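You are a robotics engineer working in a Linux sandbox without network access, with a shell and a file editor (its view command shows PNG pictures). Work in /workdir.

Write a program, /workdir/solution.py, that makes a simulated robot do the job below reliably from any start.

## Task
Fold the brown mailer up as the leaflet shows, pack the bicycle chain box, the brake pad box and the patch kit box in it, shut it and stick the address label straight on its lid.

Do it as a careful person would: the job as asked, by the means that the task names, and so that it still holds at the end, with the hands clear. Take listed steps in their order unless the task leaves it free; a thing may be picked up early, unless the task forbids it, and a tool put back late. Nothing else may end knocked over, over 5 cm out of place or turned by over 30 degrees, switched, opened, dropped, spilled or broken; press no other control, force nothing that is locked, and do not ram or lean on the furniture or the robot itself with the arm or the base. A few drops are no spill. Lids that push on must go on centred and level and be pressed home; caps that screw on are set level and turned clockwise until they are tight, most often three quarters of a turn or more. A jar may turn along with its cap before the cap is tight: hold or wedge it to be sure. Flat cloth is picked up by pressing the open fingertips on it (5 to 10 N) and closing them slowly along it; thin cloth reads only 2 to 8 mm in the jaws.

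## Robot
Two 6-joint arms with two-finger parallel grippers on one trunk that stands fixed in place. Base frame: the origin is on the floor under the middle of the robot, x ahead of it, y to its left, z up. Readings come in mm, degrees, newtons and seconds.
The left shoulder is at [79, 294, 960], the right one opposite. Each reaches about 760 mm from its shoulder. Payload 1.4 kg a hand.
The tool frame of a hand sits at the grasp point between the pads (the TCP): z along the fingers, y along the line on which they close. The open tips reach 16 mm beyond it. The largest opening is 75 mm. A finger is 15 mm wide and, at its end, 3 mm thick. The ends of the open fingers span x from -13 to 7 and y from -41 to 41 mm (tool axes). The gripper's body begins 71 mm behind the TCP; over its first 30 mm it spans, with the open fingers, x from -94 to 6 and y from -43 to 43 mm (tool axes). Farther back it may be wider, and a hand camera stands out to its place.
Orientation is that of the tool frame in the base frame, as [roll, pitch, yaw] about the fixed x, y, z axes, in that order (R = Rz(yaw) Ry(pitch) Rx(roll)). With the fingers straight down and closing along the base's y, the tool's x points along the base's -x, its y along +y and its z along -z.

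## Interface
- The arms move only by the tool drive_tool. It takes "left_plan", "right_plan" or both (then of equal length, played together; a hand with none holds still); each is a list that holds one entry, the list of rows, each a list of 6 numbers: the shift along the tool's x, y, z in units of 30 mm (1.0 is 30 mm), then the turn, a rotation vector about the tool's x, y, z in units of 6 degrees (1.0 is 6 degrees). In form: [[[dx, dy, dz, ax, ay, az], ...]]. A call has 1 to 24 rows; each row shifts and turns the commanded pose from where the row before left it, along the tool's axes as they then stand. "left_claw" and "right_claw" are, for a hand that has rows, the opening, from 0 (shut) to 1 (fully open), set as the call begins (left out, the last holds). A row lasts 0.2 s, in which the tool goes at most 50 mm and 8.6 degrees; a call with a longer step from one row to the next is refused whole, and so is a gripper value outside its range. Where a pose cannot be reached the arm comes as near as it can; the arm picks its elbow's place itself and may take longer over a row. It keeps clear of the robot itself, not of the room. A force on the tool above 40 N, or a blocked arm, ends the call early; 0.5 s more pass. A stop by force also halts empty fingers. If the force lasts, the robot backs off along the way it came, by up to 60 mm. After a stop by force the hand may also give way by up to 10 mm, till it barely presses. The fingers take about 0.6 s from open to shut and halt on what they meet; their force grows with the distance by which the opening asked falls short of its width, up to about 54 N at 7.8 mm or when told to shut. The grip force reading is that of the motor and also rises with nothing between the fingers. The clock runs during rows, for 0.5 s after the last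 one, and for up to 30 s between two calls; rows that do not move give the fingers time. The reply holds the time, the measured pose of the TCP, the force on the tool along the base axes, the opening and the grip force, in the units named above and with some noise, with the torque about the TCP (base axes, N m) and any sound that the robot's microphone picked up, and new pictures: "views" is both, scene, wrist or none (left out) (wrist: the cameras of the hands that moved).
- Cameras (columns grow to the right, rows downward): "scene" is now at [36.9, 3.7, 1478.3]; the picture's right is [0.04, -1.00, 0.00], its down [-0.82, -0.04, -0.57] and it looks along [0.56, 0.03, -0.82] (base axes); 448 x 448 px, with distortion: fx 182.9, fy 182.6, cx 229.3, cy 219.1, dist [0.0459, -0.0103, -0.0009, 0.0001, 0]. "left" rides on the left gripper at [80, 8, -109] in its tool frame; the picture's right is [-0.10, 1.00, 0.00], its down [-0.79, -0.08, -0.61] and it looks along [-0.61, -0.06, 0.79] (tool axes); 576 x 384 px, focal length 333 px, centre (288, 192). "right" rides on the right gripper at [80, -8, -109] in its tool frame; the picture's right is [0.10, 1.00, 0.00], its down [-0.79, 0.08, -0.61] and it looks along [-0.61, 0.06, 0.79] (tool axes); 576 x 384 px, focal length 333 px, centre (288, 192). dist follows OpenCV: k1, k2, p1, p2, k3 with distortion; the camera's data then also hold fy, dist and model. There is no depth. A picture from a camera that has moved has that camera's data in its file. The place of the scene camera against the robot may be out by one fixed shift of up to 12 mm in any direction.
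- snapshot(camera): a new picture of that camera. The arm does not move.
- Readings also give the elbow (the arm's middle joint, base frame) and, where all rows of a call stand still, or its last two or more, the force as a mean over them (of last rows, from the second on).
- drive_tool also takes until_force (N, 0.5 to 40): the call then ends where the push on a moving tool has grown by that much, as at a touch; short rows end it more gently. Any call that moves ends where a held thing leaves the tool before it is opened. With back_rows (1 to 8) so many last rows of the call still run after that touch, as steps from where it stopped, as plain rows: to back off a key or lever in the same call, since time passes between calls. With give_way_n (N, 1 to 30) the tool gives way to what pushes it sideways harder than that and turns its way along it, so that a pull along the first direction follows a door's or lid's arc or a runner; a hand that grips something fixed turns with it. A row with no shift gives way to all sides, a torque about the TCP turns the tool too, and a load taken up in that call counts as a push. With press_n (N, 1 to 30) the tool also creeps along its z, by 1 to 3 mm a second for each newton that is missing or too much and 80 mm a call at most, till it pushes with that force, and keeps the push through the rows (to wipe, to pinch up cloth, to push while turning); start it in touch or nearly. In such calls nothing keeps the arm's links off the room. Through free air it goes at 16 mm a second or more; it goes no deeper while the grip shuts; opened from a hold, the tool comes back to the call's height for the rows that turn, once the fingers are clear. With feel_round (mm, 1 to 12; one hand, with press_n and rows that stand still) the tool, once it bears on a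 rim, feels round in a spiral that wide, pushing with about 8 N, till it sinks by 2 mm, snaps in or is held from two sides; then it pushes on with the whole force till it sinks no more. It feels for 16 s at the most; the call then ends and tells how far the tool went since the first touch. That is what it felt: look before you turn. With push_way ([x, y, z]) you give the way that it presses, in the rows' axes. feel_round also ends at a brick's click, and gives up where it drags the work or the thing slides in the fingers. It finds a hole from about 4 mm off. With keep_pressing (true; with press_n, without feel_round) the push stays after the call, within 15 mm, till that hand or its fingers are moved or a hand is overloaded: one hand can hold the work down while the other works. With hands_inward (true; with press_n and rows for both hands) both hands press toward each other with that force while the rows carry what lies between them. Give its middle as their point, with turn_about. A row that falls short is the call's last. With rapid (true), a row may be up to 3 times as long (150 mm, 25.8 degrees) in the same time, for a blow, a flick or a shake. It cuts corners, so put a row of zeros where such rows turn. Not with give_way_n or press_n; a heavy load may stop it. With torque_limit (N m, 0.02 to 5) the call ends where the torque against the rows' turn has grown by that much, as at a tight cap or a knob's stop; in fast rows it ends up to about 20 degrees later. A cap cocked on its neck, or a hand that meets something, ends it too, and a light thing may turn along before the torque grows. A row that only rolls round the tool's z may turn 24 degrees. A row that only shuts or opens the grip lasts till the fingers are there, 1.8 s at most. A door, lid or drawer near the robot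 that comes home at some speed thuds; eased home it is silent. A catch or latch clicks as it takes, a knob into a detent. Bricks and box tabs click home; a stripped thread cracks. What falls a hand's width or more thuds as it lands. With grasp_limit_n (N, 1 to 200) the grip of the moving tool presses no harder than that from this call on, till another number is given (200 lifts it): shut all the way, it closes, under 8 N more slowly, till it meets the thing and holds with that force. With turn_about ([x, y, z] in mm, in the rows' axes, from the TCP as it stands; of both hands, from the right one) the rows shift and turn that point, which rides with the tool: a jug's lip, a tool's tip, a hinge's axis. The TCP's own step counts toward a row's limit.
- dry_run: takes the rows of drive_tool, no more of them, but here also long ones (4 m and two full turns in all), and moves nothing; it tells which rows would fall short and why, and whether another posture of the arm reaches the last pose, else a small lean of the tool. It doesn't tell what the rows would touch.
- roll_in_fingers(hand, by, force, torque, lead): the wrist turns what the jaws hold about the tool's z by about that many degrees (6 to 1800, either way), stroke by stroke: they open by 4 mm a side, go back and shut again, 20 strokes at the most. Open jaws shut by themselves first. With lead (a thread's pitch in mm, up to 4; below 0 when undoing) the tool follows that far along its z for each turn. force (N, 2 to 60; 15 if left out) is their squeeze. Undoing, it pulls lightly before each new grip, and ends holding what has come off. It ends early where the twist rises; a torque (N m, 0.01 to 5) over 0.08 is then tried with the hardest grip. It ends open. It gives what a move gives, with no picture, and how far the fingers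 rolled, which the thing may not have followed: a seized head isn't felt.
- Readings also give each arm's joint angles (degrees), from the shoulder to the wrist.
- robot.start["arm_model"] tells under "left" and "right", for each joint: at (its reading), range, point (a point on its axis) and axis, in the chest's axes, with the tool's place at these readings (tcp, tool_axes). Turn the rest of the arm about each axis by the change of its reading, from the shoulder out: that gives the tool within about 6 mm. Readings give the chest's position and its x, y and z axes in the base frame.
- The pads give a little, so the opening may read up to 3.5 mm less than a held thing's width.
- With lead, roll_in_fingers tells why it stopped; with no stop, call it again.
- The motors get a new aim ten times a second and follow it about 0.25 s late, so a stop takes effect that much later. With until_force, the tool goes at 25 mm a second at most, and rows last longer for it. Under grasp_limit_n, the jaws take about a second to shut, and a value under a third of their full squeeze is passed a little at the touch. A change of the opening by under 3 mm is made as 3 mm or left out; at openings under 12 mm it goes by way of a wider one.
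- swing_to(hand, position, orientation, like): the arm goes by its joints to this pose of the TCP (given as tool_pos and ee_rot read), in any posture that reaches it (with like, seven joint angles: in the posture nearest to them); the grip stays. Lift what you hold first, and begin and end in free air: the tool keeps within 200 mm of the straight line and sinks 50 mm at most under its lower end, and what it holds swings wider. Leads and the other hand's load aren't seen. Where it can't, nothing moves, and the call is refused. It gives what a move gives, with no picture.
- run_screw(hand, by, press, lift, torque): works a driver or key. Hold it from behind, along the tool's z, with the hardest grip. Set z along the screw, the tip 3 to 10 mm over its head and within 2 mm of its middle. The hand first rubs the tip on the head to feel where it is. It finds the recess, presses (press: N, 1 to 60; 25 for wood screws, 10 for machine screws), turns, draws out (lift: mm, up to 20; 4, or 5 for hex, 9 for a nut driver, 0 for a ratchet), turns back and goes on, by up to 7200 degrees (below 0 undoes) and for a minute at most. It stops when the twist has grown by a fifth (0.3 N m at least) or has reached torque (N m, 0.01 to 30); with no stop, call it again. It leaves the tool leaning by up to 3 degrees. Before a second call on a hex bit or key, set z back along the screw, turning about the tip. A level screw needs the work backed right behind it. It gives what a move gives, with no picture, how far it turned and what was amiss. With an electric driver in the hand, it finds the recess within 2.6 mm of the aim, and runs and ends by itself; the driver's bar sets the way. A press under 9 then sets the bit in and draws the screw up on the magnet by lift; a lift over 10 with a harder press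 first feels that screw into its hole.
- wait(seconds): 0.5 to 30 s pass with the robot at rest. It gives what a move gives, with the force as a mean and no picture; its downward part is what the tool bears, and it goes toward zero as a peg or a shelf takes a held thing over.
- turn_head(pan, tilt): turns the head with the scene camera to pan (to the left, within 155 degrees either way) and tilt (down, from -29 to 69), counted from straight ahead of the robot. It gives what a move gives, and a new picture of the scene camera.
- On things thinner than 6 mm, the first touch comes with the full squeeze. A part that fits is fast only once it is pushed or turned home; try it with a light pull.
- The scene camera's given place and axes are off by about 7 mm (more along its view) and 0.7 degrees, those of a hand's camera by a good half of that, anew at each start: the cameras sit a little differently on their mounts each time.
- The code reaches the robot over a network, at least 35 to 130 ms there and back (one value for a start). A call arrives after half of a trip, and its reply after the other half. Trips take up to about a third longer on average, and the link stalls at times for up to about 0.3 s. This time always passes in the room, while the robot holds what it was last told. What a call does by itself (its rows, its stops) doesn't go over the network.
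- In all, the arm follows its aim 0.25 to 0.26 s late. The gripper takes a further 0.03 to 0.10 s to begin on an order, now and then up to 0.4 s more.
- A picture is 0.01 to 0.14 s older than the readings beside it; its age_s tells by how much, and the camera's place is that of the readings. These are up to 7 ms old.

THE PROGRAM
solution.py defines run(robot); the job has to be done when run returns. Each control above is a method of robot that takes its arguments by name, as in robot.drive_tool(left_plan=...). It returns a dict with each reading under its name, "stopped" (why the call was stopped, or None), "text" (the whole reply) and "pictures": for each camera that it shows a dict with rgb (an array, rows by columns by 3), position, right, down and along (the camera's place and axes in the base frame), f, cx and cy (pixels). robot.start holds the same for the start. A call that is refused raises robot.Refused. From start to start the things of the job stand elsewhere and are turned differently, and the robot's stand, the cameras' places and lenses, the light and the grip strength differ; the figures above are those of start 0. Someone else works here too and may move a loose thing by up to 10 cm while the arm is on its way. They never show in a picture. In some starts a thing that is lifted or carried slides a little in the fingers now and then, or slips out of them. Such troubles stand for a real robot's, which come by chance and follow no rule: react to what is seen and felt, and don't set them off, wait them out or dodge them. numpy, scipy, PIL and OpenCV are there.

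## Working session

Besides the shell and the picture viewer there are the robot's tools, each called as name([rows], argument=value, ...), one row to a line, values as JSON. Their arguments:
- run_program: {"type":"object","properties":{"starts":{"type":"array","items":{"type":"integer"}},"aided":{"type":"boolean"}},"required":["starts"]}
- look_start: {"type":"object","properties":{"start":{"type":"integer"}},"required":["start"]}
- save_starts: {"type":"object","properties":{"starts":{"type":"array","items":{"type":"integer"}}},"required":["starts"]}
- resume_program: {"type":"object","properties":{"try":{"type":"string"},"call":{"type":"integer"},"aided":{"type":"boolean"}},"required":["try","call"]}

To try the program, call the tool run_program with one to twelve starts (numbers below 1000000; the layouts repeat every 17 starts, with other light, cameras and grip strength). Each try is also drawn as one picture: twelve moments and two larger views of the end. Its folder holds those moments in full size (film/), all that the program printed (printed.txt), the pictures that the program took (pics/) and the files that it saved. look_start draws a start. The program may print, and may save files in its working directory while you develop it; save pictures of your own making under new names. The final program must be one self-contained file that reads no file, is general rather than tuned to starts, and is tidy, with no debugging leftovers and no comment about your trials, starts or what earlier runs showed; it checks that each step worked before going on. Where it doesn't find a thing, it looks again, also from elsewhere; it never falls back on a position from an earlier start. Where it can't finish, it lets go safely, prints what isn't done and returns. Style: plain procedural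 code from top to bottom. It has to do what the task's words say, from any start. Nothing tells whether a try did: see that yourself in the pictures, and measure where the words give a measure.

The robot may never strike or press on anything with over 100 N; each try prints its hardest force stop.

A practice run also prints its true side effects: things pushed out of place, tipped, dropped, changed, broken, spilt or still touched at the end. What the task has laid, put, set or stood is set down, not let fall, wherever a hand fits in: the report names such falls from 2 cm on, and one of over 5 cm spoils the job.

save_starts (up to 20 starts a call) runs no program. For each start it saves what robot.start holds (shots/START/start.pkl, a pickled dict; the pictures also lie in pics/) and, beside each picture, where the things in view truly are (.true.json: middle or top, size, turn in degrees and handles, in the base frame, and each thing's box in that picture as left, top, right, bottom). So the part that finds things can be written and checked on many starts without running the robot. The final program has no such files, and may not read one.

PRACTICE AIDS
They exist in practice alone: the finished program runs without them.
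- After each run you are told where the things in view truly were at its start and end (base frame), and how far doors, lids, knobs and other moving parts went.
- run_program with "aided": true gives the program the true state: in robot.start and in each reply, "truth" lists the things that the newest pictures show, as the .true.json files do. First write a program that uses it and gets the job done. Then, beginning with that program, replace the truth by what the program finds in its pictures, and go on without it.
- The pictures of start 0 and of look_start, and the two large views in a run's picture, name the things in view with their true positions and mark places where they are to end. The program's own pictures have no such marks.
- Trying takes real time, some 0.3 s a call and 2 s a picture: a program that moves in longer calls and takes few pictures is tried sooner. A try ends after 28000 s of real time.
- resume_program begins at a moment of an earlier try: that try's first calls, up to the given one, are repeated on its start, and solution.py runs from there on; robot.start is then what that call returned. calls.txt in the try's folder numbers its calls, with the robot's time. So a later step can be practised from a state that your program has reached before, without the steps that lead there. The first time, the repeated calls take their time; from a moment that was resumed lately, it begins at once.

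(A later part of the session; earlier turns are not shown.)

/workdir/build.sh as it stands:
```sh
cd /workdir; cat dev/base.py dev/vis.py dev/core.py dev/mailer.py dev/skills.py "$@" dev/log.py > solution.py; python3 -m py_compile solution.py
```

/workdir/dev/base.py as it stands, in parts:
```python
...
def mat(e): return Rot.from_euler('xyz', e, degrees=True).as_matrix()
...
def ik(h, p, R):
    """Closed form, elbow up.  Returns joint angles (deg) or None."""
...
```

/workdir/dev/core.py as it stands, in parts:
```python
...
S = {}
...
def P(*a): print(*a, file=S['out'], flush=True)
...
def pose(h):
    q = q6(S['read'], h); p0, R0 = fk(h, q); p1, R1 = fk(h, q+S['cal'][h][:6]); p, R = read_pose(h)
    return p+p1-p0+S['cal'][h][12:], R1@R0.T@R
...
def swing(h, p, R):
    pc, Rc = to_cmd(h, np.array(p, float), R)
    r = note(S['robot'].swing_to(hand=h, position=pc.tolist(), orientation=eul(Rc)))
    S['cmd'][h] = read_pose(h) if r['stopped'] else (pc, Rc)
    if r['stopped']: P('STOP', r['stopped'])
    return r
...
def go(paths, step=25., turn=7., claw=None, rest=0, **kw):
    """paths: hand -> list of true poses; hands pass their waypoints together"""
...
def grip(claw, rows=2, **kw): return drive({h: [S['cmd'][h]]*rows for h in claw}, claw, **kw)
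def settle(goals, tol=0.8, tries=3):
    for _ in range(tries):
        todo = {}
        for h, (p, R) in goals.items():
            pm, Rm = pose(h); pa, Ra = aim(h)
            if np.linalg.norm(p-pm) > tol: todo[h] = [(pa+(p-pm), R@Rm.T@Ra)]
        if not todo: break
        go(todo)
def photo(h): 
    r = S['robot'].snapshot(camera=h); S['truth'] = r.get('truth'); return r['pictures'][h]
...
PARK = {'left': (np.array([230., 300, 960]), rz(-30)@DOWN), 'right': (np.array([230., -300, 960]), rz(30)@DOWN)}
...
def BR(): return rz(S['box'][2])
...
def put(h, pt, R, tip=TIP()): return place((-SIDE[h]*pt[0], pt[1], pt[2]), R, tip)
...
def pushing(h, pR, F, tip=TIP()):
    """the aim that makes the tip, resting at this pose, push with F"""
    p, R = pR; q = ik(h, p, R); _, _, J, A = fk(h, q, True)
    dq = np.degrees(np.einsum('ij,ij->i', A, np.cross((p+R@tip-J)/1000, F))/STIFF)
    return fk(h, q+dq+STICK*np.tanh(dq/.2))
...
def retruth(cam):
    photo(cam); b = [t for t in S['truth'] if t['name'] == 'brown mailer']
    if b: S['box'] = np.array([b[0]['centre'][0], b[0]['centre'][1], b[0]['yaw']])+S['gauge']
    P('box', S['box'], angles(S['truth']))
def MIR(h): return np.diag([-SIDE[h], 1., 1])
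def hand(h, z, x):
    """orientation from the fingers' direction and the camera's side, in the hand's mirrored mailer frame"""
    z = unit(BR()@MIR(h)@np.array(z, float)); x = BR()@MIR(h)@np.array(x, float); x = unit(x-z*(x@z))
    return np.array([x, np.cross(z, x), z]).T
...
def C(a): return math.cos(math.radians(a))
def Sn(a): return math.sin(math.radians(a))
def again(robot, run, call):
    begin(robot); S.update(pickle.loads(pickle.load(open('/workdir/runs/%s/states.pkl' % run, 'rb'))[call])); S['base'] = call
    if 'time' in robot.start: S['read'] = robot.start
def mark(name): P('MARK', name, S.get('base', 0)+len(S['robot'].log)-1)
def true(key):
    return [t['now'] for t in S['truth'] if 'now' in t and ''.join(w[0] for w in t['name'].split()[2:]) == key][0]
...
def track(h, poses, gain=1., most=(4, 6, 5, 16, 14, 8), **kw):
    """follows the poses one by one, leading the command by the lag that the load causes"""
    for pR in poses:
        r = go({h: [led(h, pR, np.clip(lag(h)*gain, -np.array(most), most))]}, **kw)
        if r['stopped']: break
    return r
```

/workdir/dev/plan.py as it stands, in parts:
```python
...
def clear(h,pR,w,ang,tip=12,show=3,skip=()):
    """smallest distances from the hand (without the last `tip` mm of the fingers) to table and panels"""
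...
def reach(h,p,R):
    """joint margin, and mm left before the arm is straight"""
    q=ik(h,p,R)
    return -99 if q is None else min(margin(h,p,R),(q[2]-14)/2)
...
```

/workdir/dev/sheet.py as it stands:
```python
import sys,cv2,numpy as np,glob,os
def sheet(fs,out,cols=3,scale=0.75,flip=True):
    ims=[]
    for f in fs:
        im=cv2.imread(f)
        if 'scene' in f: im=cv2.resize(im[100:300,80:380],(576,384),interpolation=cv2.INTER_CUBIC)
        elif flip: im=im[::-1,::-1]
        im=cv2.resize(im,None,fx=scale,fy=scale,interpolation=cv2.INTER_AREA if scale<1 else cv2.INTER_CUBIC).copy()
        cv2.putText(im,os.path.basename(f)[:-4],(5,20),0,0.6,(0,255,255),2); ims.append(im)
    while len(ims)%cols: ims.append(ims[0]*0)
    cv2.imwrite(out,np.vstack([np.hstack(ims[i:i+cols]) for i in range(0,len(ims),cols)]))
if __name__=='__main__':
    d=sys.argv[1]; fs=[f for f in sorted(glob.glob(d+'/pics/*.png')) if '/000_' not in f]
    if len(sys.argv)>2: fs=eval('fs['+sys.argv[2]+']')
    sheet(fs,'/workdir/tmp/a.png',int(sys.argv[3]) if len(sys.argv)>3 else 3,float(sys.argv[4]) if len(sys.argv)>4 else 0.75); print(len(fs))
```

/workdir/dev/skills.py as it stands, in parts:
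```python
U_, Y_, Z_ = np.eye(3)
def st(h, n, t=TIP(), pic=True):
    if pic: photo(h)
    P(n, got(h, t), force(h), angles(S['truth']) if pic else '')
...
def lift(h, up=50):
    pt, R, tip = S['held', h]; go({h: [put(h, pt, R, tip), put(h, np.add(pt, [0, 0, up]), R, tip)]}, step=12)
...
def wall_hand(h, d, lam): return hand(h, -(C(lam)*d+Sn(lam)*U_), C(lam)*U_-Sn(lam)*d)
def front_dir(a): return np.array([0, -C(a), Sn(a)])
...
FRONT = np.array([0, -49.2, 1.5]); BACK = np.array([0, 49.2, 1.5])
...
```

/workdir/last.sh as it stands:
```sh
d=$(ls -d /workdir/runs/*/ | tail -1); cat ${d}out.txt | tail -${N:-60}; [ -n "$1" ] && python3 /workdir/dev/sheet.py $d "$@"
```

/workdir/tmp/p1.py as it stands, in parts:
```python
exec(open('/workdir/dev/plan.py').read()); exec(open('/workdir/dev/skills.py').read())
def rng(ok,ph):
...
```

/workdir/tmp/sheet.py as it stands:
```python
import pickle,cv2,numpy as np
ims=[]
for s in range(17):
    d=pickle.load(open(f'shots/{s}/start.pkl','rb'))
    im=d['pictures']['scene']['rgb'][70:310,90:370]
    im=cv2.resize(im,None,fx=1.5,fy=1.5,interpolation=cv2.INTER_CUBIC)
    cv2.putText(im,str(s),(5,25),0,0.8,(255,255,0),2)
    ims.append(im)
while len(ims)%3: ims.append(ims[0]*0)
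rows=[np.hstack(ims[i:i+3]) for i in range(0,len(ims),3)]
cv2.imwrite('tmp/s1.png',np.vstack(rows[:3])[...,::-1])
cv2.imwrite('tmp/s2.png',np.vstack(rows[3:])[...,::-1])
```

View /workdir/tmp/a.png

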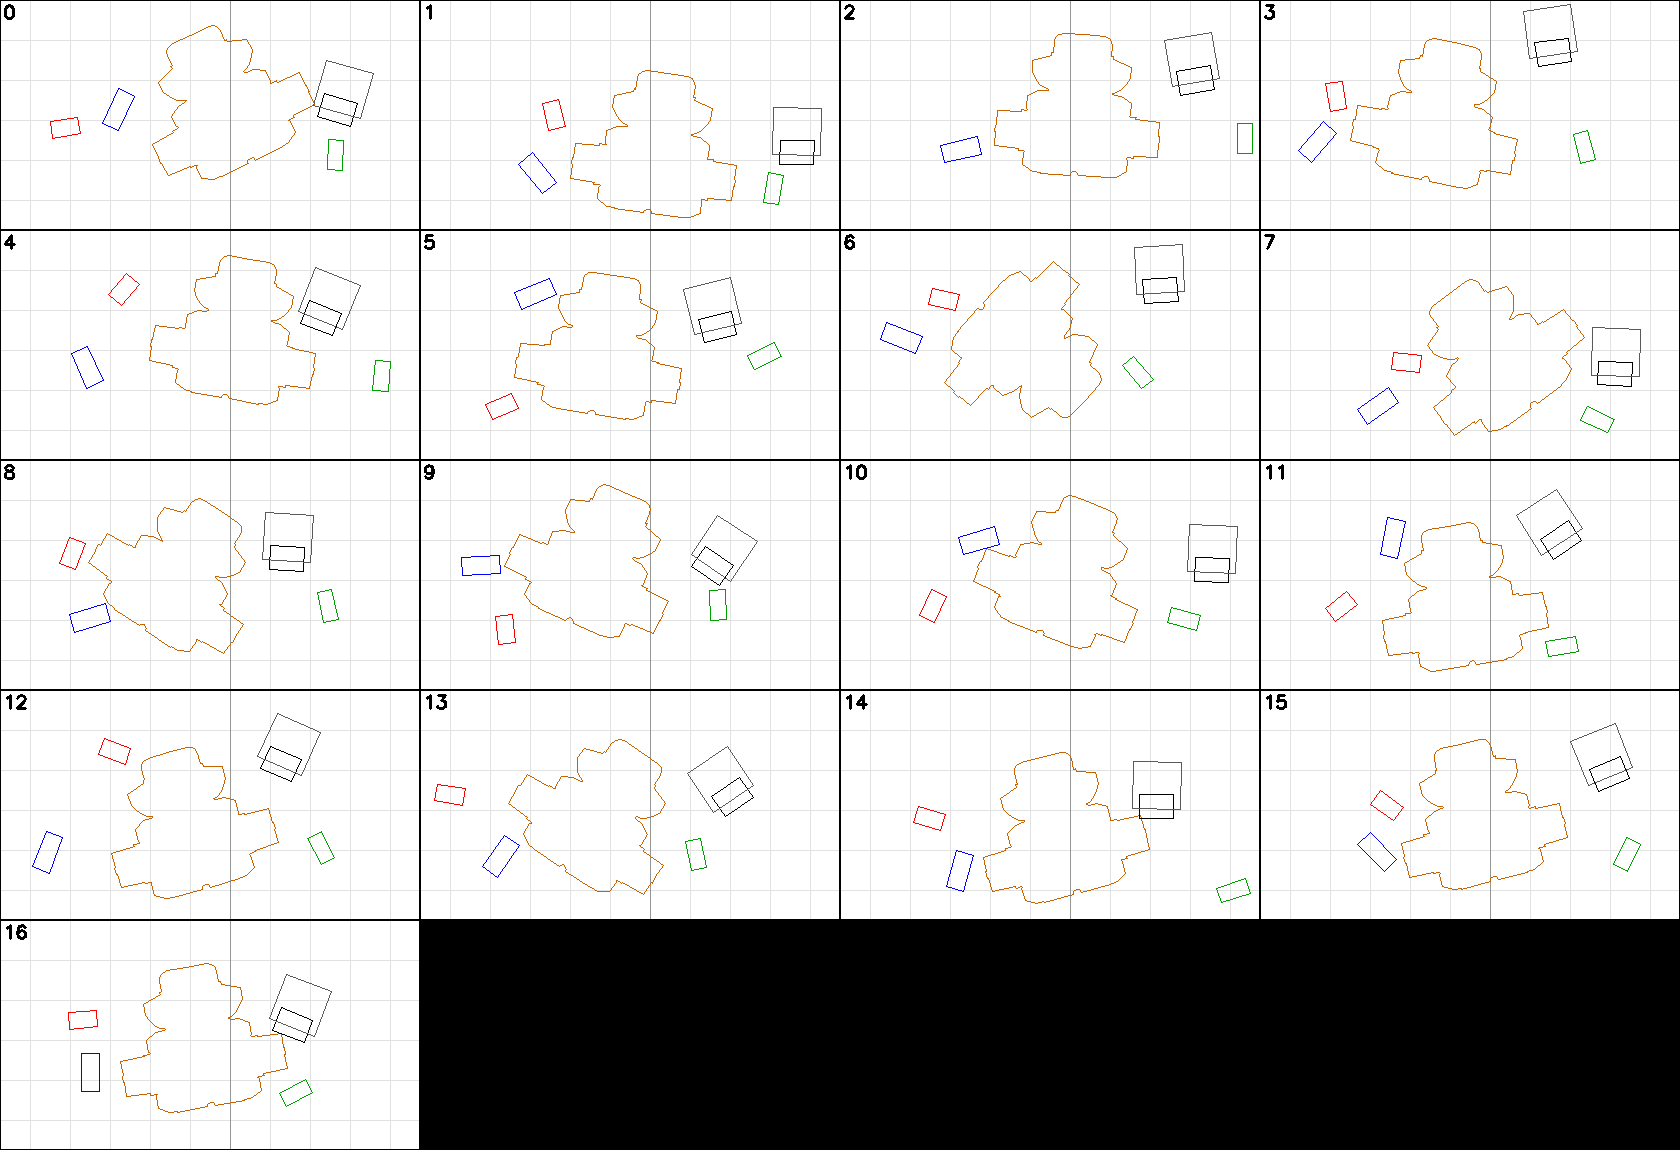

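```bash
cd /workdir; cat >> dev/skills.py <<'E'
WALLS = {'fw': (FRONT, front_dir), 'bw': (BACK, back_dir)}
def wall_angle(h, key):
    n = MIR(h)@BR().T@pose(h)[1][:, 1]; return math.degrees(math.atan2(n[1]*(1 if key == 'fw' else -1), n[2])) % 180
def on_wall(h, key, u, r, lam, a):
    piv, way = WALLS[key]; return put(h, piv+u*U_+r*way(a), wall_hand(h, way(a), lam))
def overfold(h, key, u, r, lam, a0, a1, f=4.):
    at_ = lambda a, f: pushing(h, on_wall(h, key, u, r, lam, a), [0, 0, -f])
    go({h: [at_(a, f) for a in np.linspace(a0, a1, 9)]}, turn=5, rest=1); a = a1
    for _ in range(3):
        e = a1-wall_angle(h, key)
        if abs(e) < 1: break
        a += e; go({h: [at_(a, f)]}, rest=1)
    st(h, 'top cmd %.0f hand %.1f' % (a, wall_angle(h, key))); S['robot'].wait(seconds=2); rest = .69*(a1-13)
    go({h: [at_(x, 2) for x in np.linspace(a, rest, 6)]}, turn=4, rest=1); st(h, 'back hand %.1f' % wall_angle(h, key))
    grip({h: 30}, 3); p, R = on_wall(h, key, u, r, lam, rest); go({h: [(p, R), (p-70*R[:, 2], R)]}); st(h, 'free')
E
cat > dev/e19.py <<'E'
def main(robot):
    again(robot,'024_start2',71)
    RH=hand('right',(-Sn(52),-Sn(8)*C(52),-C(52)*C(8)),U_); th=np.array([5,0,16.])
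    h='left'; X=55; b=23; L=30; r0=28
    d=front_dir(48); R=wall_hand(h,d,L); pt=BACK+X*U_+(98.4+r0)*front_dir(b)
    go({h:[put(h,pt+d*70,R)]},claw={h:40}); go({h:[put(h,pt+d*30,R),put(h,pt,R)]},step=12); settle({h:put(h,pt,R)})
    grip({h:0},5); st(h,'shut')
    def carry(a): d=front_dir(np.interp(a,[20,55,96],[45,66,94])); return put(h,BACK+X*U_+98.4*front_dir(a)+r0*d,wall_hand(h,d,L))
    track(h,[carry(a) for a in (22,34,46,58,70,80,90,96,96)]); st(h,'up'); robot.wait(seconds=2)
    go({h:[carry(a) for a in (90,80,70,60,55)]},step=8); st(h,'back')
    lift('right',20); go({'right':[put('right',(150,110,110),RH,th)]}); swing('right',*PARK['right']); st(h,'free'); mark('stood')
    def tilt(a): d=front_dir(62); return put(h,BACK+X*U_+98.4*front_dir(a)+r0*d,wall_hand(h,d,L))
    go({h:[tilt(a) for a in (40,30,20,10,5)]},step=10); S['box']=np.array([400,5,-75.])
    go({h:[tilt(5),tilt(0)]},step=8,turn=3,rest=1); st(h,'down'); mark('down')
    overfold(h,'fw',X,r0,L,62,140); retruth(h); mark('front')
    b=true('bw'); p,R=on_wall(h,'bw',97,39,52,b)
    swing(h,p-80*R[:,2],R); grip({h:36}); go({h:[(p-30*R[:,2],R)]}); settle({h:(p-30*R[:,2],R)}); st(h,'pre'); track(h,[(p-15*R[:,2],R),(p,R)]); st(h,'in'); grip({h:0},5); st(h,'shut'); mark('backpinch')
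    overfold(h,'bw',97,39,52,b,138); retruth(h); mark('back')
E
sh build.sh dev/e19.py; cat > tmp/p2.py <<'E'
exec(open('/workdir/dev/plan.py').read()); exec(open('/workdir/dev/skills.py').read())
h='left'; X=55; L=30; r0=28
for b in ((393,2,-92),(400,60,-90)):
  S['box']=np.array(b,float)
  def carry(a): d=front_dir(np.interp(a,[20,55,96],[45,66,94])); return put(h,BACK+X*U_+98.4*front_dir(a)+r0*d,wall_hand(h,d,L))
  print([round(reach(h,*carry(a))) for a in (20,40,60,80,96)])
for b in ((400,5,-75),(400,60,-75),(390,60,-75),(400,60,-70)):
  S['box']=np.array(b,float)
  print([round(reach(h,*on_wall(h,'fw',X,r0,L,a))) for a in (60,90,120,140,146)],[round(reach(h,*on_wall(h,'bw',97,39,52,a))) for a in (45,50,55,90,120,135,140,146)])
E
python3 tmp/p2.py
```

```text
[17, 31, 51, 42, 28]
[9, 24, 45, 44, 27]
[31, 50, 41, 17, 6] [22, 27, 28, 44, 23, 8, -3, -15]
[21, 43, 43, 12, 2] [8, 17, 26, 40, 20, 6, -6, -21]
[19, 41, 45, 15, 5] [10, 20, 28, 40, 17, 3, -10, -25]
[23, 41, 46, 21, 11] [21, 27, 29, 42, 16, 0, -12, -26]
```

```bash
cd /workdir; python3 - <<'E'
s=open('dev/skills.py').read()
s=s.replace("def overfold(h, key, u, r, lam, a0, a1, f=4.):","def overfold(h, key, u, r, lam, a0, a1, goal=None, f=4.):")
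s=s.replace("""    go({h: [at_(a, f) for a in np.linspace(a0, a1, 9)]}, turn=5, rest=1); a = a1
""","""    start = S['box'].copy(); goal = start if goal is None else np.array(goal, float); path = []
    for s in np.linspace(0, 1, 9): S['box'] = start+(goal-start)*min(1, 1.6*s); path.append(at_(a0+(a1-a0)*s, f*s))
    go({h: path}, turn=5, rest=1); a = a1
""")
open('dev/skills.py','w').write(s)
E
sed -i "s/overfold(h,'bw',97,39,52,b,138)/overfold(h,'bw',97,39,52,b,140,(415,5,-92))/" dev/e19.py; sh build.sh dev/e19.py; cat >> tmp/p2.py <<'E'
for b in ((415,5,-92),(415,60,-92),(425,60,-90),(415,60,-98)):
  S['box']=np.array(b,float)
  print([round(reach(h,*on_wall(h,'bw',97,39,52,a))) for a in (85,90,120,135,140,146,150)])
E
python3 tmp/p2.py | tail -4
```

```text
[36, 37, 42, 30, 21, 8, 0]
[31, 31, 31, 29, 26, 14, 4]
[34, 34, 34, 29, 26, 12, 3]
[23, 23, 22, 22, 22, 23, 18]
```

resume_program(try="024_start2", call=71, aided=true)

```text
start 2: the program ran to its end; ended at 140 s after 38 calls; force stops 0; side effects: none; picture: runs/026_start2/film.png
truly, at the start (base frame, mm): brown mailer middle [465.0, -18.0, 751.0], turned -94.0 degrees; bicycle chain box middle [426.0, 272.0, 760.0], turned 103.0 degrees; brown mailer inside top [469.0, -19.0, 753.0], turned -94.0 degrees; patch kit box middle [453.0, -437.0, 760.0], turned 0.0 degrees; address label middle [599.0, -314.0, 826.0], turned -80.0 degrees; brown mailer right front ear middle [382.0, -118.0, 751.0], turned to -0.0 degrees (shut 90.0, open 0.0); brown mailer right inner wall middle [452.0, -195.0, 751.0], turned to -0.0 degrees (shut 90.0, open 0.0); brown mailer right wall top middle [454.0, -165.0, 751.0], turned to -0.0 degrees (shut 90.0, open 0.0); brown mailer left front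 ear middle [398.0, 93.0, 751.0], turned to -0.0 degrees (shut 90.0, open 0.0); brown mailer right outer wall middle [456.0, -134.0, 751.0], turned to -0.0 degrees (shut 90.0, open 0.0); brown mailer front wall middle [389.0, -13.0, 751.0], turned to 0.0 degrees (shut 90.0, open 0.0); brown mailer left outer wall middle [474.0, 97.0, 751.0], turned to -0.0 degrees (shut 90.0, open 0.0); brown mailer left wall top middle [476.0, 128.0, 751.0], turned to -0.0 degrees (shut 90.0, open 0.0); brown mailer left inner wall middle [478.0, 158.0, 751.0], turned to -0.0 degrees (shut 90.0, open 0.0); brown mailer right back ear middle [532.0, -130.0, 751.0], turned to 0.0 degrees (shut 90.0, open 0.0); brown mailer left back ear middle [548.0, 82.0, 751.0], turned to 0.0 degrees (shut 90.0, open 0.0)
truly, at the end (base frame, mm): brown mailer middle [418.0, 15.0, 752.0], turned -74.0 degrees; bicycle chain box middle [426.0, 272.0, 760.0], turned 103.0 degrees; brown mailer inside top [421.0, 16.0, 753.0], turned -74.0 degrees; brake pad box middle [596.0, 279.0, 759.0], turned 172.0 degrees; patch kit box middle [453.0, -437.0, 760.0], turned 0.0 degrees; address label middle [599.0, -314.0, 826.0], turned -80.0 degrees; brown mailer left front ear middle [336.0, 102.0, 777.0], turned to -1.2 degrees (shut 90.0, open 0.0); brown mailer left outer wall middle [386.0, 126.0, 752.0], turned to 0.4 degrees (shut 90.0, open 0.0); brown mailer front wall middle [366.0, 0.0, 778.0], turned to 79.0 degrees (shut 90.0, open 0.0); brown mailer left wall top middle [378.0, 156.0, 752.0], turned to -0.0 degrees (shut 90.0, open 0.0); brown mailer left inner wall middle [369.0, 185.0, 752.0], turned to -0.0 degrees (shut 90.0, open 0.0); brown mailer left back ear middle [456.0, 136.0,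 767.0], turned to 0.3 degrees (shut 90.0, open 0.0); brown mailer back wall middle [487.0, 34.0, 767.0], turned to 35.1 degrees (shut 90.0, open 0.0); brown mailer left lid wing middle [520.0, 144.0, 810.0], turned to 0.1 degrees (shut 90.0, open 0.0); brown mailer right front ear middle [394.0, -102.0, 777.0], turned to -1.2 degrees (shut 90.0, open 0.0); brown mailer lid middle [546.0, 51.0, 810.0], turned to -1.1 degrees (shut 90.0, open 0.0)
truly, parts that move: brown mailer right front ear turns from 90 (shut) to 0 (open) degrees: -0 at the start, -5.1 to -0 on the way, -1.2 at the end; brown mailer right inner wall turns from 90 (shut) to 0 (open) degrees: -0 at the start, -0 to -0 on the way, -0 at the end; brown mailer right wall top turns from 90 (shut) to 0 (open) degrees: -0 at the start, -0 to -0 on the way, -0 at the end; brown mailer left front ear turns from 90 (shut) to 0 (open) degrees: -0 at the start, -5.1 to -0 on the way, -1.2 at the end; brown mailer right outer wall turns from 90 (shut) to 0 (open) degrees: -0 at the start, -0 to 2.1 on the way, 0 at the end; brown mailer front wall turns from 90 (shut) to 0 (open) degrees: 0 at the start, 0 to 138.4 on the way, 79 at the end; brown mailer left outer wall turns from 90 (shut) to 0 (open) degrees: -0 at the start, -0 to 2 on the way, 0.4 at the end; brown mailer left wall top turns from 90 (shut) to 0 (open) degrees: -0 at the start, -0 to -0 on the way, -0 at the end
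```

```bash
cd /workdir; sh last.sh '-9:' 3 0.75
```

```text
shut [ 52.9 -61.8  56.1] [ 0.1  1.6 -1.6] bw=19 fw=27 low=2 row=2 B[411   8 768] -93 t19
up [ 54.6  61.1 128. ] [ 5.6 -2.9 -3.2] bw=92 fw=4 l=1 low=1 row=1 B[459   6 800] -93 t92
back [ 51.4 -16.9 109.8] [ 0.2 -1.3 -0.2] bw=54 fw=11 l=1 low=1 row=1 B[429   7 792] -93 t55
free [ 52.9 -17.1 109.1] [-1.1 -0.9  0.3] bw=53 fw=12 low=1 row=1 B[430   9 792] -92 t54
MARK stood 95
down [ 43.9 -52.4  42. ] [-0.9 -0.2 -2.1] bw=44 fw=50 low=2 row=1 B[430   8 760] -75 t8
MARK down 98
top cmd 143 hand 139.5 [ 51.2 -18.7  20. ] [ 2.1 -1.8 -5.3] bw=31 fw=138 l=-1 lfe=-4 rfe=-4 B[424  12 752] -75 t0
back hand 87.4 [ 52.4 -48.4  31.8] [-0.2 -1.1 -3.1] bw=35 fw=87 lfe=-1 rfe=-1 B[418  15 751] -74 t0
free [ 90.  -53.3  89.7] [ 1.5 -0.4  0.9] bw=35 fw=79 l=-1 lfe=-1 rfe=-1 B[418  15 752] -74 t0
box [405.4  10.4 -74.7] bw=35 fw=79 l=-1 lfe=-1 rfe=-1 B[418  15 752] -74 t0
MARK front 108
py", line 449, in run
    try: main(L)
         ~~~~^^^
  File "solution.py", line 429, in main
    swing(h,p-80*R[:,2],R); grip({h:36}); go({h:[(p-30*R[:,2],R)]}); settle({h:(p-30*R[:,2],R)}); st(h,'pre'); track(h,[(p-15*R[:,2],R),(p,R)]); st(h,'in'); grip({h:0},5); st(h,'shut'); mark('backpinch')
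    ~~~~~^^^^^^^^^^^^^^^^^
  File "solution.py", line 156, in swing
    r = note(S['robot'].swing_to(hand=h, position=pc.tolist(), orientation=eul(Rc)))
             ~~~~~~~~~~~~~~~~~~~^^^^^^^^^^^^^^^^^^^^^^^^^^^^^^^^^^^^^^^^^^^^^^^^^^^
  File "solution.py", line 443, in g
    s.state(); r = f(**k); s.log.append((n, k, r)); return r
                   ~^^^^^
    return self._answer()
           ~~~~~~~~~~~~^^
Refused: it found no way there; nothing moved

9
```

View /workdir/tmp/a.png

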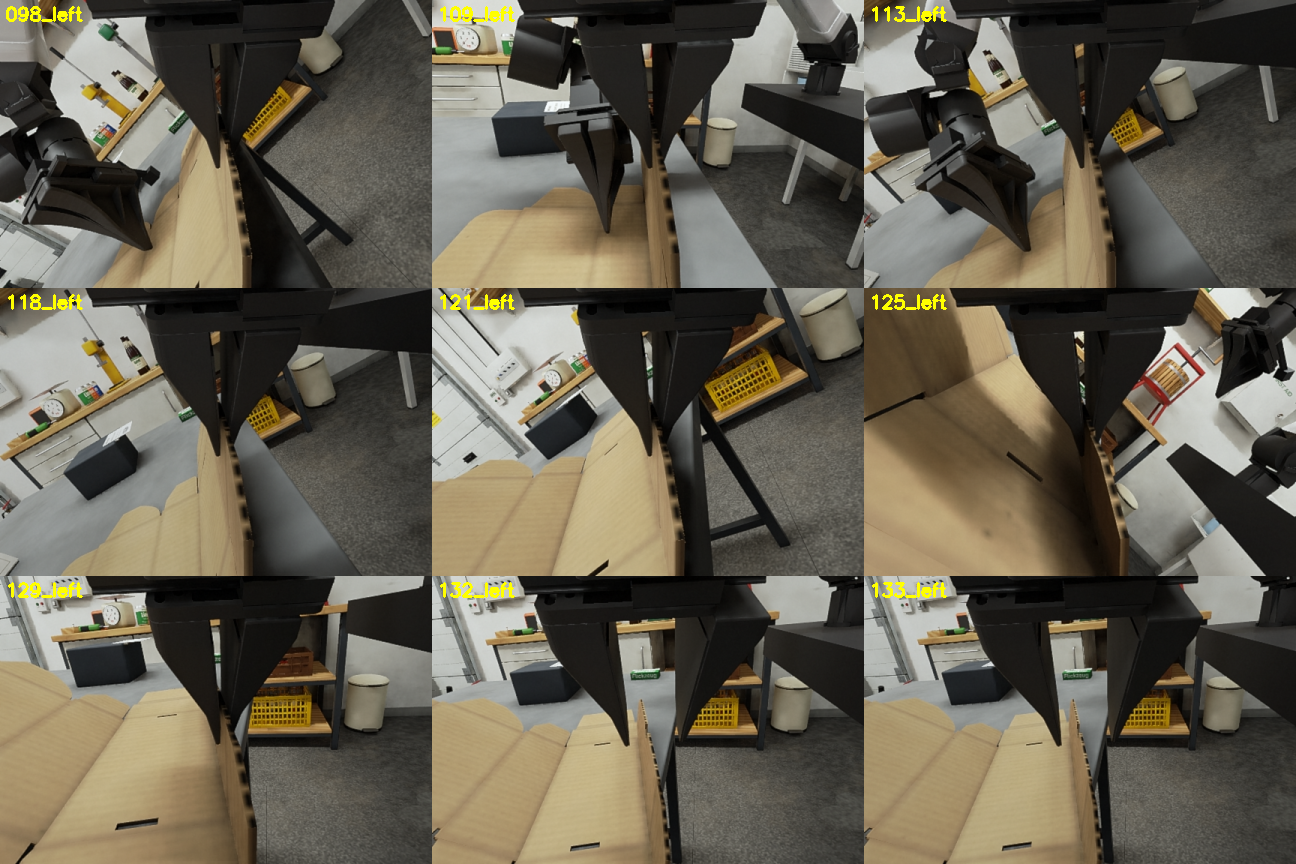

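```bash
cd /workdir; cat > tmp/p3.py <<'E'
exec(open('/workdir/dev/plan.py').read()); exec(open('/workdir/dev/skills.py').read())
h='left'; S['box']=np.array([400,40,-80.])
for bw in (52,85):
  for lam in (35,40,45,50,55,58):
    print(bw,lam,[(u,r,clear(h,on_wall(h,'fw',u,r,lam,148),3,{'bw':bw,'fw':148},12,1,('fw','lfe'))) for u,r in ((72,30),(78,38),(97,30),(105,30))])
print('back fold vs front wall')
for lam in (45,50,55):
    print(lam,[(u,r,clear(h,on_wall(h,'bw',u,r,lam,148),3,{'bw':148,'fw':85},12,2,('bw','lbe','llw','l'))) for u,r in ((97,39),(102,34))])
print('carry')
for lam in (30,40,45):
  for b in ((400,40,-90),(400,40,-78),(380,40,-70),(360,40,-60)):
    S['box']=np.array(b,float)
    def carry(a): d=front_dir(np.interp(a,[20,55,96,150],[48,66,94,150])); return put(h,BACK+72*U_+98.4*front_dir(a)+32*d,wall_hand(h,d,lam))
    print(lam,b,[round(reach(h,*carry(a))) for a in (20,40,80,110,130,140,148)],[round(reach(h,*on_wall(h,'fw',72,32,lam,a))) for a in (55,90,140,148,152)])
E
python3 tmp/p3.py
```

```text
52 35 [(72, 30, 'llw/cyl -16'), (78, 38, 'llw/cyl -15'), (97, 30, 'llw/cyl -4'), (105, 30, 'lbe/body -0')]
52 40 [(72, 30, 'llw/cyl -9'), (78, 38, 'llw/cyl -9'), (97, 30, 'lbe/body -1'), (105, 30, 'lbe/body -1')]
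52 45 [(72, 30, 'lbe/body -1'), (78, 38, 'llw/cyl -2'), (97, 30, 'lbe/body -1'), (105, 30, 'llw/f+ -1')]
52 50 [(72, 30, 'l/f+ -1'), (78, 38, 'llw/f+ -1'), (97, 30, 'llw/f+ -1'), (105, 30, 'llw/f+ -1')]
52 55 [(72, 30, 'table/cam -3'), (78, 38, 'llw/body -1'), (97, 30, 'table/cam -3'), (105, 30, 'table/cam -3')]
52 58 [(72, 30, 'table/cam -7'), (78, 38, 'table/cam -3'), (97, 30, 'table/cam -7'), (105, 30, 'table/cam -7')]
85 35 [(72, 30, 'llw/cyl -9'), (78, 38, 'llw/cyl -2'), (97, 30, 'llw/cyl -5'), (105, 30, 'llw/cyl -1')]
85 40 [(72, 30, 'llw/cyl -11'), (78, 38, 'llw/cyl -4'), (97, 30, 'llw/f+ -1'), (105, 30, 'llw/f+ -1')]
85 45 [(72, 30, 'llw/cyl -11'), (78, 38, 'llw/cyl -4'), (97, 30, 'bw/f+ -1'), (105, 30, 'lbe/f+ -1')]
85 50 [(72, 30, 'llw/cyl -7'), (78, 38, 'llw/body -1'), (97, 30, 'llw/f- -1'), (105, 30, 'llw/f- -1')]
85 55 [(72, 30, 'table/cam -3'), (78, 38, 'llw/f- -1'), (97, 30, 'table/cam -3'), (105, 30, 'table/cam -3')]
85 58 [(72, 30, 'table/cam -7'), (78, 38, 'table/cam -3'), (97, 30, 'table/cam -7'), (105, 30, 'table/cam -7')]
back fold vs front wall
45 [(97, 39, 'lfe/f- -1 fw/f- -0'), (102, 34, 'lfe/f- -1 fw/f- 1')]
50 [(97, 39, 'lfe/f- -1 fw/f- 5'), (102, 34, 'lfe/f- -1 liw/body 3')]
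55 [(97, 39, 'lfe/f- -1 liw/body 3'), (102, 34, 'lfe/f- -1 liw/body 0')]
carry
30 (400, 40, -90) [11, 26, 44, -99, -99, -99, -99] [14, 50, -14, -99, -99]
30 (400, 40, -78) [15, 26, 48, 11, -99, -99, -99] [17, 44, 7, -8, -17]
30 (380, 40, -70) [19, 26, 53, 26, -99, -99, -99] [19, 37, 27, 14, 7]
30 (360, 40, -60) [28, 30, 47, 40, 11, -11, -99] [26, 31, 32, 28, 25]
40 (400, 40, -90) [7, 22, 46, -4, -99, -99, -99] [10, 46, -6, -25, -99]
40 (400, 40, -78) [8, 19, 52, 22, -99, -99, -99] [10, 36, 18, 4, -4]
40 (380, 40, -70) [9, 16, 46, 37, -3, -99, -99] [10, 28, 29, 26, 20]
40 (360, 40, -60) [17, 19, 37, 47, 25, 7, -14] [16, 21, 28, 22, 20]
45 (400, 40, -90) [6, 20, 46, 2, -99, -99, -99] [9, 44, -2, -18, -32]
45 (400, 40, -78) [5, 16, 52, 27, -99, -99, -99] [7, 33, 24, 10, 2]
45 (380, 40, -70) [5, 12, 42, 40, 6, -99, -99] [6, 23, 26, 22, 21]
45 (360, 40, -60) [11, 14, 32, 44, 31, 15, -3] [11, 16, 25, 20, 17]
```

```bash
cd /workdir; cat > dev/e20.py <<'E'
def main(robot):
    again(robot,'024_start2',71)
    RH=hand('right',(-Sn(52),-Sn(8)*C(52),-C(52)*C(8)),U_); th=np.array([5,0,16.])
    h='left'; X=60; b=23; L=30; r0=30
    d=front_dir(48); R=wall_hand(h,d,L); pt=BACK+X*U_+(98.4+r0)*front_dir(b)
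    go({h:[put(h,pt+d*70,R)]},claw={h:40}); go({h:[put(h,pt+d*30,R),put(h,pt,R)]},step=12); settle({h:put(h,pt,R)})
    grip({h:0},5)
    lift('right',20); go({'right':[put('right',(150,110,110),RH,th)]}); swing('right',*PARK['right'])
    def tilt(a): d=front_dir(58); return put(h,BACK+X*U_+98.4*front_dir(a)+r0*d,wall_hand(h,d,L))
    go({h:[tilt(a) for a in (20,10,5)]},step=10); S['box']=np.array([385,5,-70.])
    go({h:[tilt(5),tilt(0)]},step=8,turn=3,rest=1); st(h,'down'); mark('down')
    at_ = lambda a, f: pushing(h, on_wall(h,'fw',X,r0,L,a), [0, 0, -f]); a0=58
    def T(): photo(h); return true('fw')
    for top,hold_,turn in ((120,.5,7),(120,2,2),(120,2,7),(120,20,7),(140,2,7),(140,2,7),(150,2,7)):
        go({h:[at_(a,4) for a in np.linspace(a0,top+3,6)]},turn=7); robot.wait(seconds=hold_); m=T(); b=true('bw'); a0=.62*top
        go({h:[at_(a,2) for a in np.linspace(top+3,a0,4)]},turn=turn); grip({h:30},3); r1=T(); robot.wait(seconds=15); r2=T()
        P(top,hold_,turn,'max',m,'bw',b,'rest',r1,r2); grip({h:0},4)
E
sh build.sh dev/e20.py
```

```text
(no output)
```

resume_program(try="024_start2", call=71, aided=true)

```text
start 2: the program ran to its end; ended at 318 s after 76 calls; force stops 0; side effects: spares mailer front is still touched; spares mailer left front ear is still touched; picture: runs/027_start2/film.png
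truly, at the start (base frame, mm): brown mailer middle [465.0, -18.0, 751.0], turned -94.0 degrees; bicycle chain box middle [426.0, 272.0, 760.0], turned 103.0 degrees; brown mailer inside top [469.0, -19.0, 753.0], turned -94.0 degrees; patch kit box middle [453.0, -437.0, 760.0], turned 0.0 degrees; address label middle [599.0, -314.0, 826.0], turned -80.0 degrees; brown mailer right front ear middle [382.0, -118.0, 751.0], turned to -0.0 degrees (shut 90.0, open 0.0); brown mailer right inner wall middle [452.0, -195.0, 751.0], turned to -0.0 degrees (shut 90.0, open 0.0); brown mailer right wall top middle [454.0, -165.0, 751.0], turned to -0.0 degrees (shut 90.0, open 0.0); brown mailer left front ear middle [398.0, 93.0, 751.0], turned to -0.0 degrees (shut 90.0, open 0.0); brown mailer right outer wall middle [456.0, -134.0, 751.0], turned to -0.0 degrees (shut 90.0, open 0.0); brown mailer front wall middle [389.0, -13.0, 751.0], turned to 0.0 degrees (shut 90.0, open 0.0); brown mailer left outer wall middle [474.0, 97.0, 751.0], turned to -0.0 degrees (shut 90.0, open 0.0); brown mailer left wall top middle [476.0, 128.0, 751.0], turned to -0.0 degrees (shut 90.0, open 0.0); brown mailer left inner wall middle [478.0, 158.0, 751.0], turned to -0.0 degrees (shut 90.0, open 0.0); brown mailer right back ear middle [532.0, -130.0, 751.0], turned to 0.0 degrees (shut 90.0, open 0.0); brown mailer left back ear middle [548.0, 82.0, 751.0], turned to 0.0 degrees (shut 90.0, open 0.0)
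truly, at the end (base frame, mm): brown mailer middle [387.0, 14.0, 752.0], turned -69.0 degrees; bicycle chain box middle [426.0, 272.0, 760.0], turned 103.0 degrees; brown mailer inside top [391.0, 16.0, 754.0], turned -69.0 degrees; brake pad box middle [596.0, 279.0, 759.0], turned 172.0 degrees; patch kit box middle [453.0, -437.0, 760.0], turned 0.0 degrees; address label middle [599.0, -314.0, 826.0], turned -80.0 degrees; brown mailer left front ear middle [305.0, 96.0, 778.0], turned to 1.0 degrees (shut 90.0, open 0.0); brown mailer left outer wall middle [345.0, 122.0, 752.0], turned to 0.5 degrees (shut 90.0, open 0.0); brown mailer left wall top middle [334.0, 151.0, 752.0], turned to 0.0 degrees (shut 90.0, open 0.0); brown mailer front wall middle [343.0, -3.0, 780.0], turned to 92.6 degrees (shut 90.0, open 0.0); brown mailer left inner wall middle [323.0, 179.0, 752.0], turned to -0.0 degrees (shut 90.0, open 0.0); brown mailer left back ear middle [417.0, 140.0, 761.0], turned to 1.1 degrees (shut 90.0, open 0.0); brown mailer back wall middle [457.0, 41.0, 761.0], turned to 21.0 degrees (shut 90.0, open 0.0); brown mailer right front ear middle [381.0, -102.0, 779.0], turned to 0.0 degrees (shut 90.0, open 0.0); brown mailer left lid wing middle [488.0, 157.0, 788.0], turned to 0.7 degrees (shut 90.0, open 0.0); brown mailer right outer wall middle [429.0, -94.0, 752.0], turned to 0.0 degrees (shut 90.0, open 0.0)
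truly, parts that move: brown mailer right front ear turns from 90 (shut) to 0 (open) degrees: -0 at the start, -0 to -0 on the way, 0 at the end; brown mailer right inner wall turns from 90 (shut) to 0 (open) degrees: -0 at the start, -0 to -0 on the way, -0 at the end; brown mailer right wall top turns from 90 (shut) to 0 (open) degrees: -0 at the start, -0.1 to -0 on the way, -0.1 at the end; brown mailer left front ear turns from 90 (shut) to 0 (open) degrees: -0 at the start, -0.5 to 1 on the way, 1 at the end; brown mailer right outer wall turns from 90 (shut) to 0 (open) degrees: -0 at the start, -0 to 2.4 on the way, 0 at the end; brown mailer front wall turns from 90 (shut) to 0 (open) degrees: 0 at the start, 0 to 123.3 on the way, 92.6 at the end; brown mailer left outer wall turns from 90 (shut) to 0 (open) degrees: -0 at the start, -0 to 2.8 on the way, 0.5 at the end; brown mailer left wall top turns from 90 (shut) to 0 (open) degrees: -0 at the start, -0 to -0 on the way, 0 at the end
```

```bash
cd /workdir; sh last.sh
```

```text
down [ 50.4 -57.4  39.5] [ 0.4 -0.2 -2.5] bw=22 fw=48 lbe=1 low=3 row=1 B[414   9 759] -70 t6
MARK down 83
STOP None ["left hand out of reach, approached as far as the arm can: row 1 (row 1: the arm can't take that pose from this posture; short by 0.0 mm and 4.0 degrees)"]
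120 0.5 7 max 119.6 bw 22.1 rest 63.4 63.0
120 2 2 max 123.3 bw 21.2 rest 70.6 70.6
120 2 7 max 123.3 bw 21.0 rest 72.2 72.1
120 20 7 max 116.6 bw 21.0 rest 72.1 72.1
140 2 7 max 120.1 bw 23.1 rest 72.1 72.1
140 2 7 max 119.2 bw 24.0 rest 72.1 72.1
150 2 7 max 120.3 bw 32.4 rest 75.3 74.9
```

```bash
cd /workdir; cat > tmp/lg.py <<'E'
import pickle,sys,numpy as np
L=pickle.load(open(f'/workdir/runs/{sys.argv[1]}/log.pkl','rb')); h=sys.argv[4] if len(sys.argv)>4 else 'left'
for i,(n,k,r) in enumerate(L):
    if int(sys.argv[2])<=i<=int(sys.argv[3]) and 'time' in r:
        print(i,n,len(k.get(h+'_plan',[[]])[0]),k.get(h+'_claw'),r[h+'_tool_pos'],np.delete(r[h+'_joint angles'],2),r[h+'_wrist_force'],r[h+'_width'],'SHORT' if 'short' in r['text'] else '',r['stopped'] or '')
E
python3 tmp/lg.py 027_start2 11 40
```

```text
11 drive_tool 11 None [310.4, 31.1, 811.0] [ 60.7  18.5 144.1 -26.5 114.3 -26.9] [0.3, -0.3, 2.5] 2.6  
13 drive_tool 12 None [357.7, 59.0, 792.2] [ 25.4  38.2 103.9  30.6  49.3 -33.9] [-1.0, 0.7, 7.8] 2.6  
14 wait 0 None [357.7, 58.9, 792.2] [ 25.3  38.3 103.8  30.7  49.  -34. ] [-0.1, 0.4, 5.7] 2.6  
16 drive_tool 10 None [319.0, 39.9, 806.9] [ 50.   15.6 138.5 -11.8  94.5 -24.6] [2.6, -0.9, 4.4] 2.6  
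17 drive_tool 3 0.4 [319.9, 39.5, 807.7] [ 50.1  15.5 138.6 -12.   94.8 -24.7] [0.8, -0.5, 0.5] 29.5 SHORT 
19 wait 0 None [319.7, 39.7, 807.4] [ 50.1  15.5 138.6 -12.   94.7 -24.7] [-0.6, 0.1, 0.3] 29.5  
21 drive_tool 4 0.0 [319.7, 40.2, 807.2] [ 50.   15.5 138.6 -11.8  94.7 -24.7] [0.3, 0.9, -0.4] 2.2  
22 drive_tool 12 None [331.8, 64.6, 776.1] [ 25.5  38.3 109.8  26.9  46.9 -34.5] [-3.7, 1.6, 5.3] 2.2  
23 wait 0 None [332.3, 65.4, 776.2] [ 25.4  38.3 109.8  26.9  47.  -34.5] [-2.8, 0.1, 5.9] 2.2  
25 drive_tool 24 None [305.2, 47.3, 791.9] [ 49.6  16.3 142.3 -15.6  91.8 -23.7] [3.4, -1.4, 2.0] 2.2  
26 drive_tool 1 None [303.5, 46.9, 791.1] [ 50.9  16.3 143.3 -17.4  94.1 -23.7] [1.5, -0.1, 3.4] 2.2  
27 drive_tool 3 0.4 [297.2, 52.5, 785.3] [ 51.1  16.7 143.3 -15.5  94.2 -23.3] [0.3, 0.1, 1.1] 30.0  
29 wait 0 None [293.6, 56.3, 782.7] [ 51.2  16.7 143.7 -14.9  94.2 -23.3] [0.1, 0.2, 1.0] 30.0  
31 drive_tool 4 0.0 [293.3, 56.2, 782.6] [ 51.2  16.7 143.7 -14.9  94.  -23.4] [-0.5, 0.6, 1.9] 1.9  
32 drive_tool 11 None [327.3, 71.4, 768.2] [ 25.5  39.2 110.   27.7  48.5 -35.1] [-3.2, 0.1, 3.4] 1.9  
33 wait 0 None [327.4, 71.4, 768.3] [ 25.5  39.1 110.   27.7  48.5 -35. ] [-2.8, 0.6, 4.2] 1.9  
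35 drive_tool 10 None [298.3, 54.9, 782.0] [ 50.6  17.4 143.2 -15.4  93.8 -23.3] [1.8, -1.2, 1.3] 1.9  
36 drive_tool 3 0.4 [296.1, 53.2, 781.9] [ 51.2  17.4 143.1 -15.4  94.1 -23.2] [1.6, -0.5, 0.1] 30.0  
38 wait 0 None [294.7, 55.0, 780.8] [ 51.2  17.4 143.4 -15.3  94.1 -23.2] [0.4, 0.0, 0.7] 30.0  
40 drive_tool 4 0.0 [293.8, 55.9, 779.9] [ 51.1  17.4 143.6 -15.4  93.8 -23.4] [-0.3, -0.3, 1.4] 2.2  
```

```bash
cd /workdir; cat > tmp/t.py <<'E'
exec(open('/workdir/dev/plan.py').read())
L=pickle.load(open('/workdir/runs/027_start2/log.pkl','rb')); ST=pickle.load(open('/workdir/runs/027_start2/states.pkl','rb'))
print(L[17][1]); print(L[17][2]['text'][:1500])
for i in (11,13,16,17,19,21,22,25,26,27):
    s=pickle.loads(ST[71+i]); c=s['cmd']['left']; r=L[i][2]
    print(i,c[0],ik('left',*c),r['left_tool_pos'],ik('left',np.array(r['left_tool_pos']),mat(r['left_ee_rot'])), r['left_joint angles'])
E
python3 tmp/t.py
```

```text
{'left_plan': [[[0.0, 0.0, 0.0, 0.0, 0.0, 0.0], [0.0, 0.0, 0.0, 0.0, 0.0, 0.0], [0.0, 0.0, 0.0, 0.0, 0.0, 0.0]]], 'left_claw': 0.4}
time: 117.4
left_tool_pos: [319.9, 39.5, 807.7]
left_ee_rot: [158.1, 32.1, 100.5]
left_wrist_force: [0.8, -0.5, 0.5]
left_mean force: [0.4, 0.21, 0.09]
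left_ft_torque: [0.01, 0.03, -0.02]
left_width: 29.5
left_gripper_force: 0.0
left_joint angles: [50.1, 15.5, 0.0, 138.6, -12.0, 94.8, -24.7]
left_elbow: [117.9, 230.0, 1213.8]
left hand out of reach, approached as far as the arm can: row 1 (row 1: the arm can't take that pose from this posture; short by 0.0 mm and 4.0 degrees)
right_tool_pos: [244.8, -293.5, 960.9]
right_ee_rot: [179.8, 4.5, -150.4]
right_wrist_force: [0.4, -0.7, 0.5]
right_mean force: [0.68, -0.22, 0.23]
right_ft_torque: [-0.01, 0.06, 0.02]
right_width: 0.0
right_gripper_force: 45.2
right_joint angles: [5.7, -14.1, 0.0, 120.6, 69.4, 88.0, -23.8]
right_elbow: [16.0, -304.0, 1216.1]
left joints allow a turn about the tool's z of: [90.0, -150.0]
chest position: [-0.1, 0.2, 960.0]
chest axes: [[1.0, 0.0, 0.0], [0.0, 1.0, 0.0], [0.0, 0.0, 1.0]]
head pan, tilt: [-7.2, 56.0]
11 [300.8  36.8 798.6] [ 60.8  19.2 144.5 -24.7 112.7 -25.1] [310.4, 31.1, 811.0] [ 60.7  18.5 144.  -26.5 114.3 -26.9] [60.7, 18.5, 0.0, 144.1, -26.5, 114.3, -26.9]
13 [349.1  65.4 775.2] [ 25.5  40.5 104.4  30.9  50.1 -35. ] [357.7, 59.0, 792.2] [ 25.4  38.2 103.9  30.7  49.3 -33.9] [25.4, 38.2, 0.0, 103.9, 30.6, 49.3, -33.9]
16 [305.2  49.  792.8] [ 50.1  16.6 139.3  -9.8  93.1 -24.2] [319.0, 39.9, 806.9] [ 50.   15.6 138.6 -11.8  94.5 -24.6] [50.0, 15.6, 0.0, 138.5, -11.8, 94.5, -24.6]
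17 [319.9  39.5 807.7] [ 50.1  15.5 138.6 -12.   94.7 -24.7] [319.9, 39.5, 807.7] [ 50.1  15.5 138.6 -12.   94.7 -24.7] [50.1, 15.5, 0.0, 138.6, -12.0, 94.8, -24.7]
19 [319.9  39.5 807.7] [ 50.1  15.5 138.6 -12.   94.7 -24.7] [319.7, 39.7, 807.4] [ 50.1  15.6 138.6 -12.   94.8 -24.7] [50.1, 15.5, 0.0, 138.6, -12.0, 94.7, -24.7]
21 [319.9  39.5 807.7] [ 50.1  15.5 138.6 -12.   94.7 -24.7] [319.7, 40.2, 807.2] [ 50.   15.6 138.5 -11.8  94.8 -24.7] [50.0, 15.5, 0.0, 138.6, -11.8, 94.7, -24.7]
22 [349.1  65.4 775.2] [ 25.5  40.5 104.4  30.9  50.1 -35. ] [331.8, 64.6, 776.1] [ 25.5  38.4 109.7  27.   46.9 -34.6] [25.5, 38.3, 0.0, 109.8, 26.9, 46.9, -34.5]
25 [307.2  49.7 793. ] [ 48.8  16.7 138.4  -8.3  91.  -24.3] [305.2, 47.3, 791.9] [ 49.6  16.2 142.4 -15.6  91.8 -23.8] [49.6, 16.3, 0.0, 142.3, -15.6, 91.8, -23.7]
26 [305.2  49.  792.8] [ 50.1  16.6 139.3  -9.8  93.1 -24.2] [303.5, 46.9, 791.1] [ 50.9  16.4 143.3 -17.4  94.1 -23.8] [50.9, 16.3, 0.0, 143.3, -17.4, 94.1, -23.7]
27 [305.2  49.  792.8] [ 50.1  16.6 139.3  -9.8  93.1 -24.2] [297.2, 52.5, 785.3] [ 51.2  16.7 143.4 -15.6  94.2 -23.2] [51.1, 16.7, 0.0, 143.3, -15.5, 94.2, -23.3]
```

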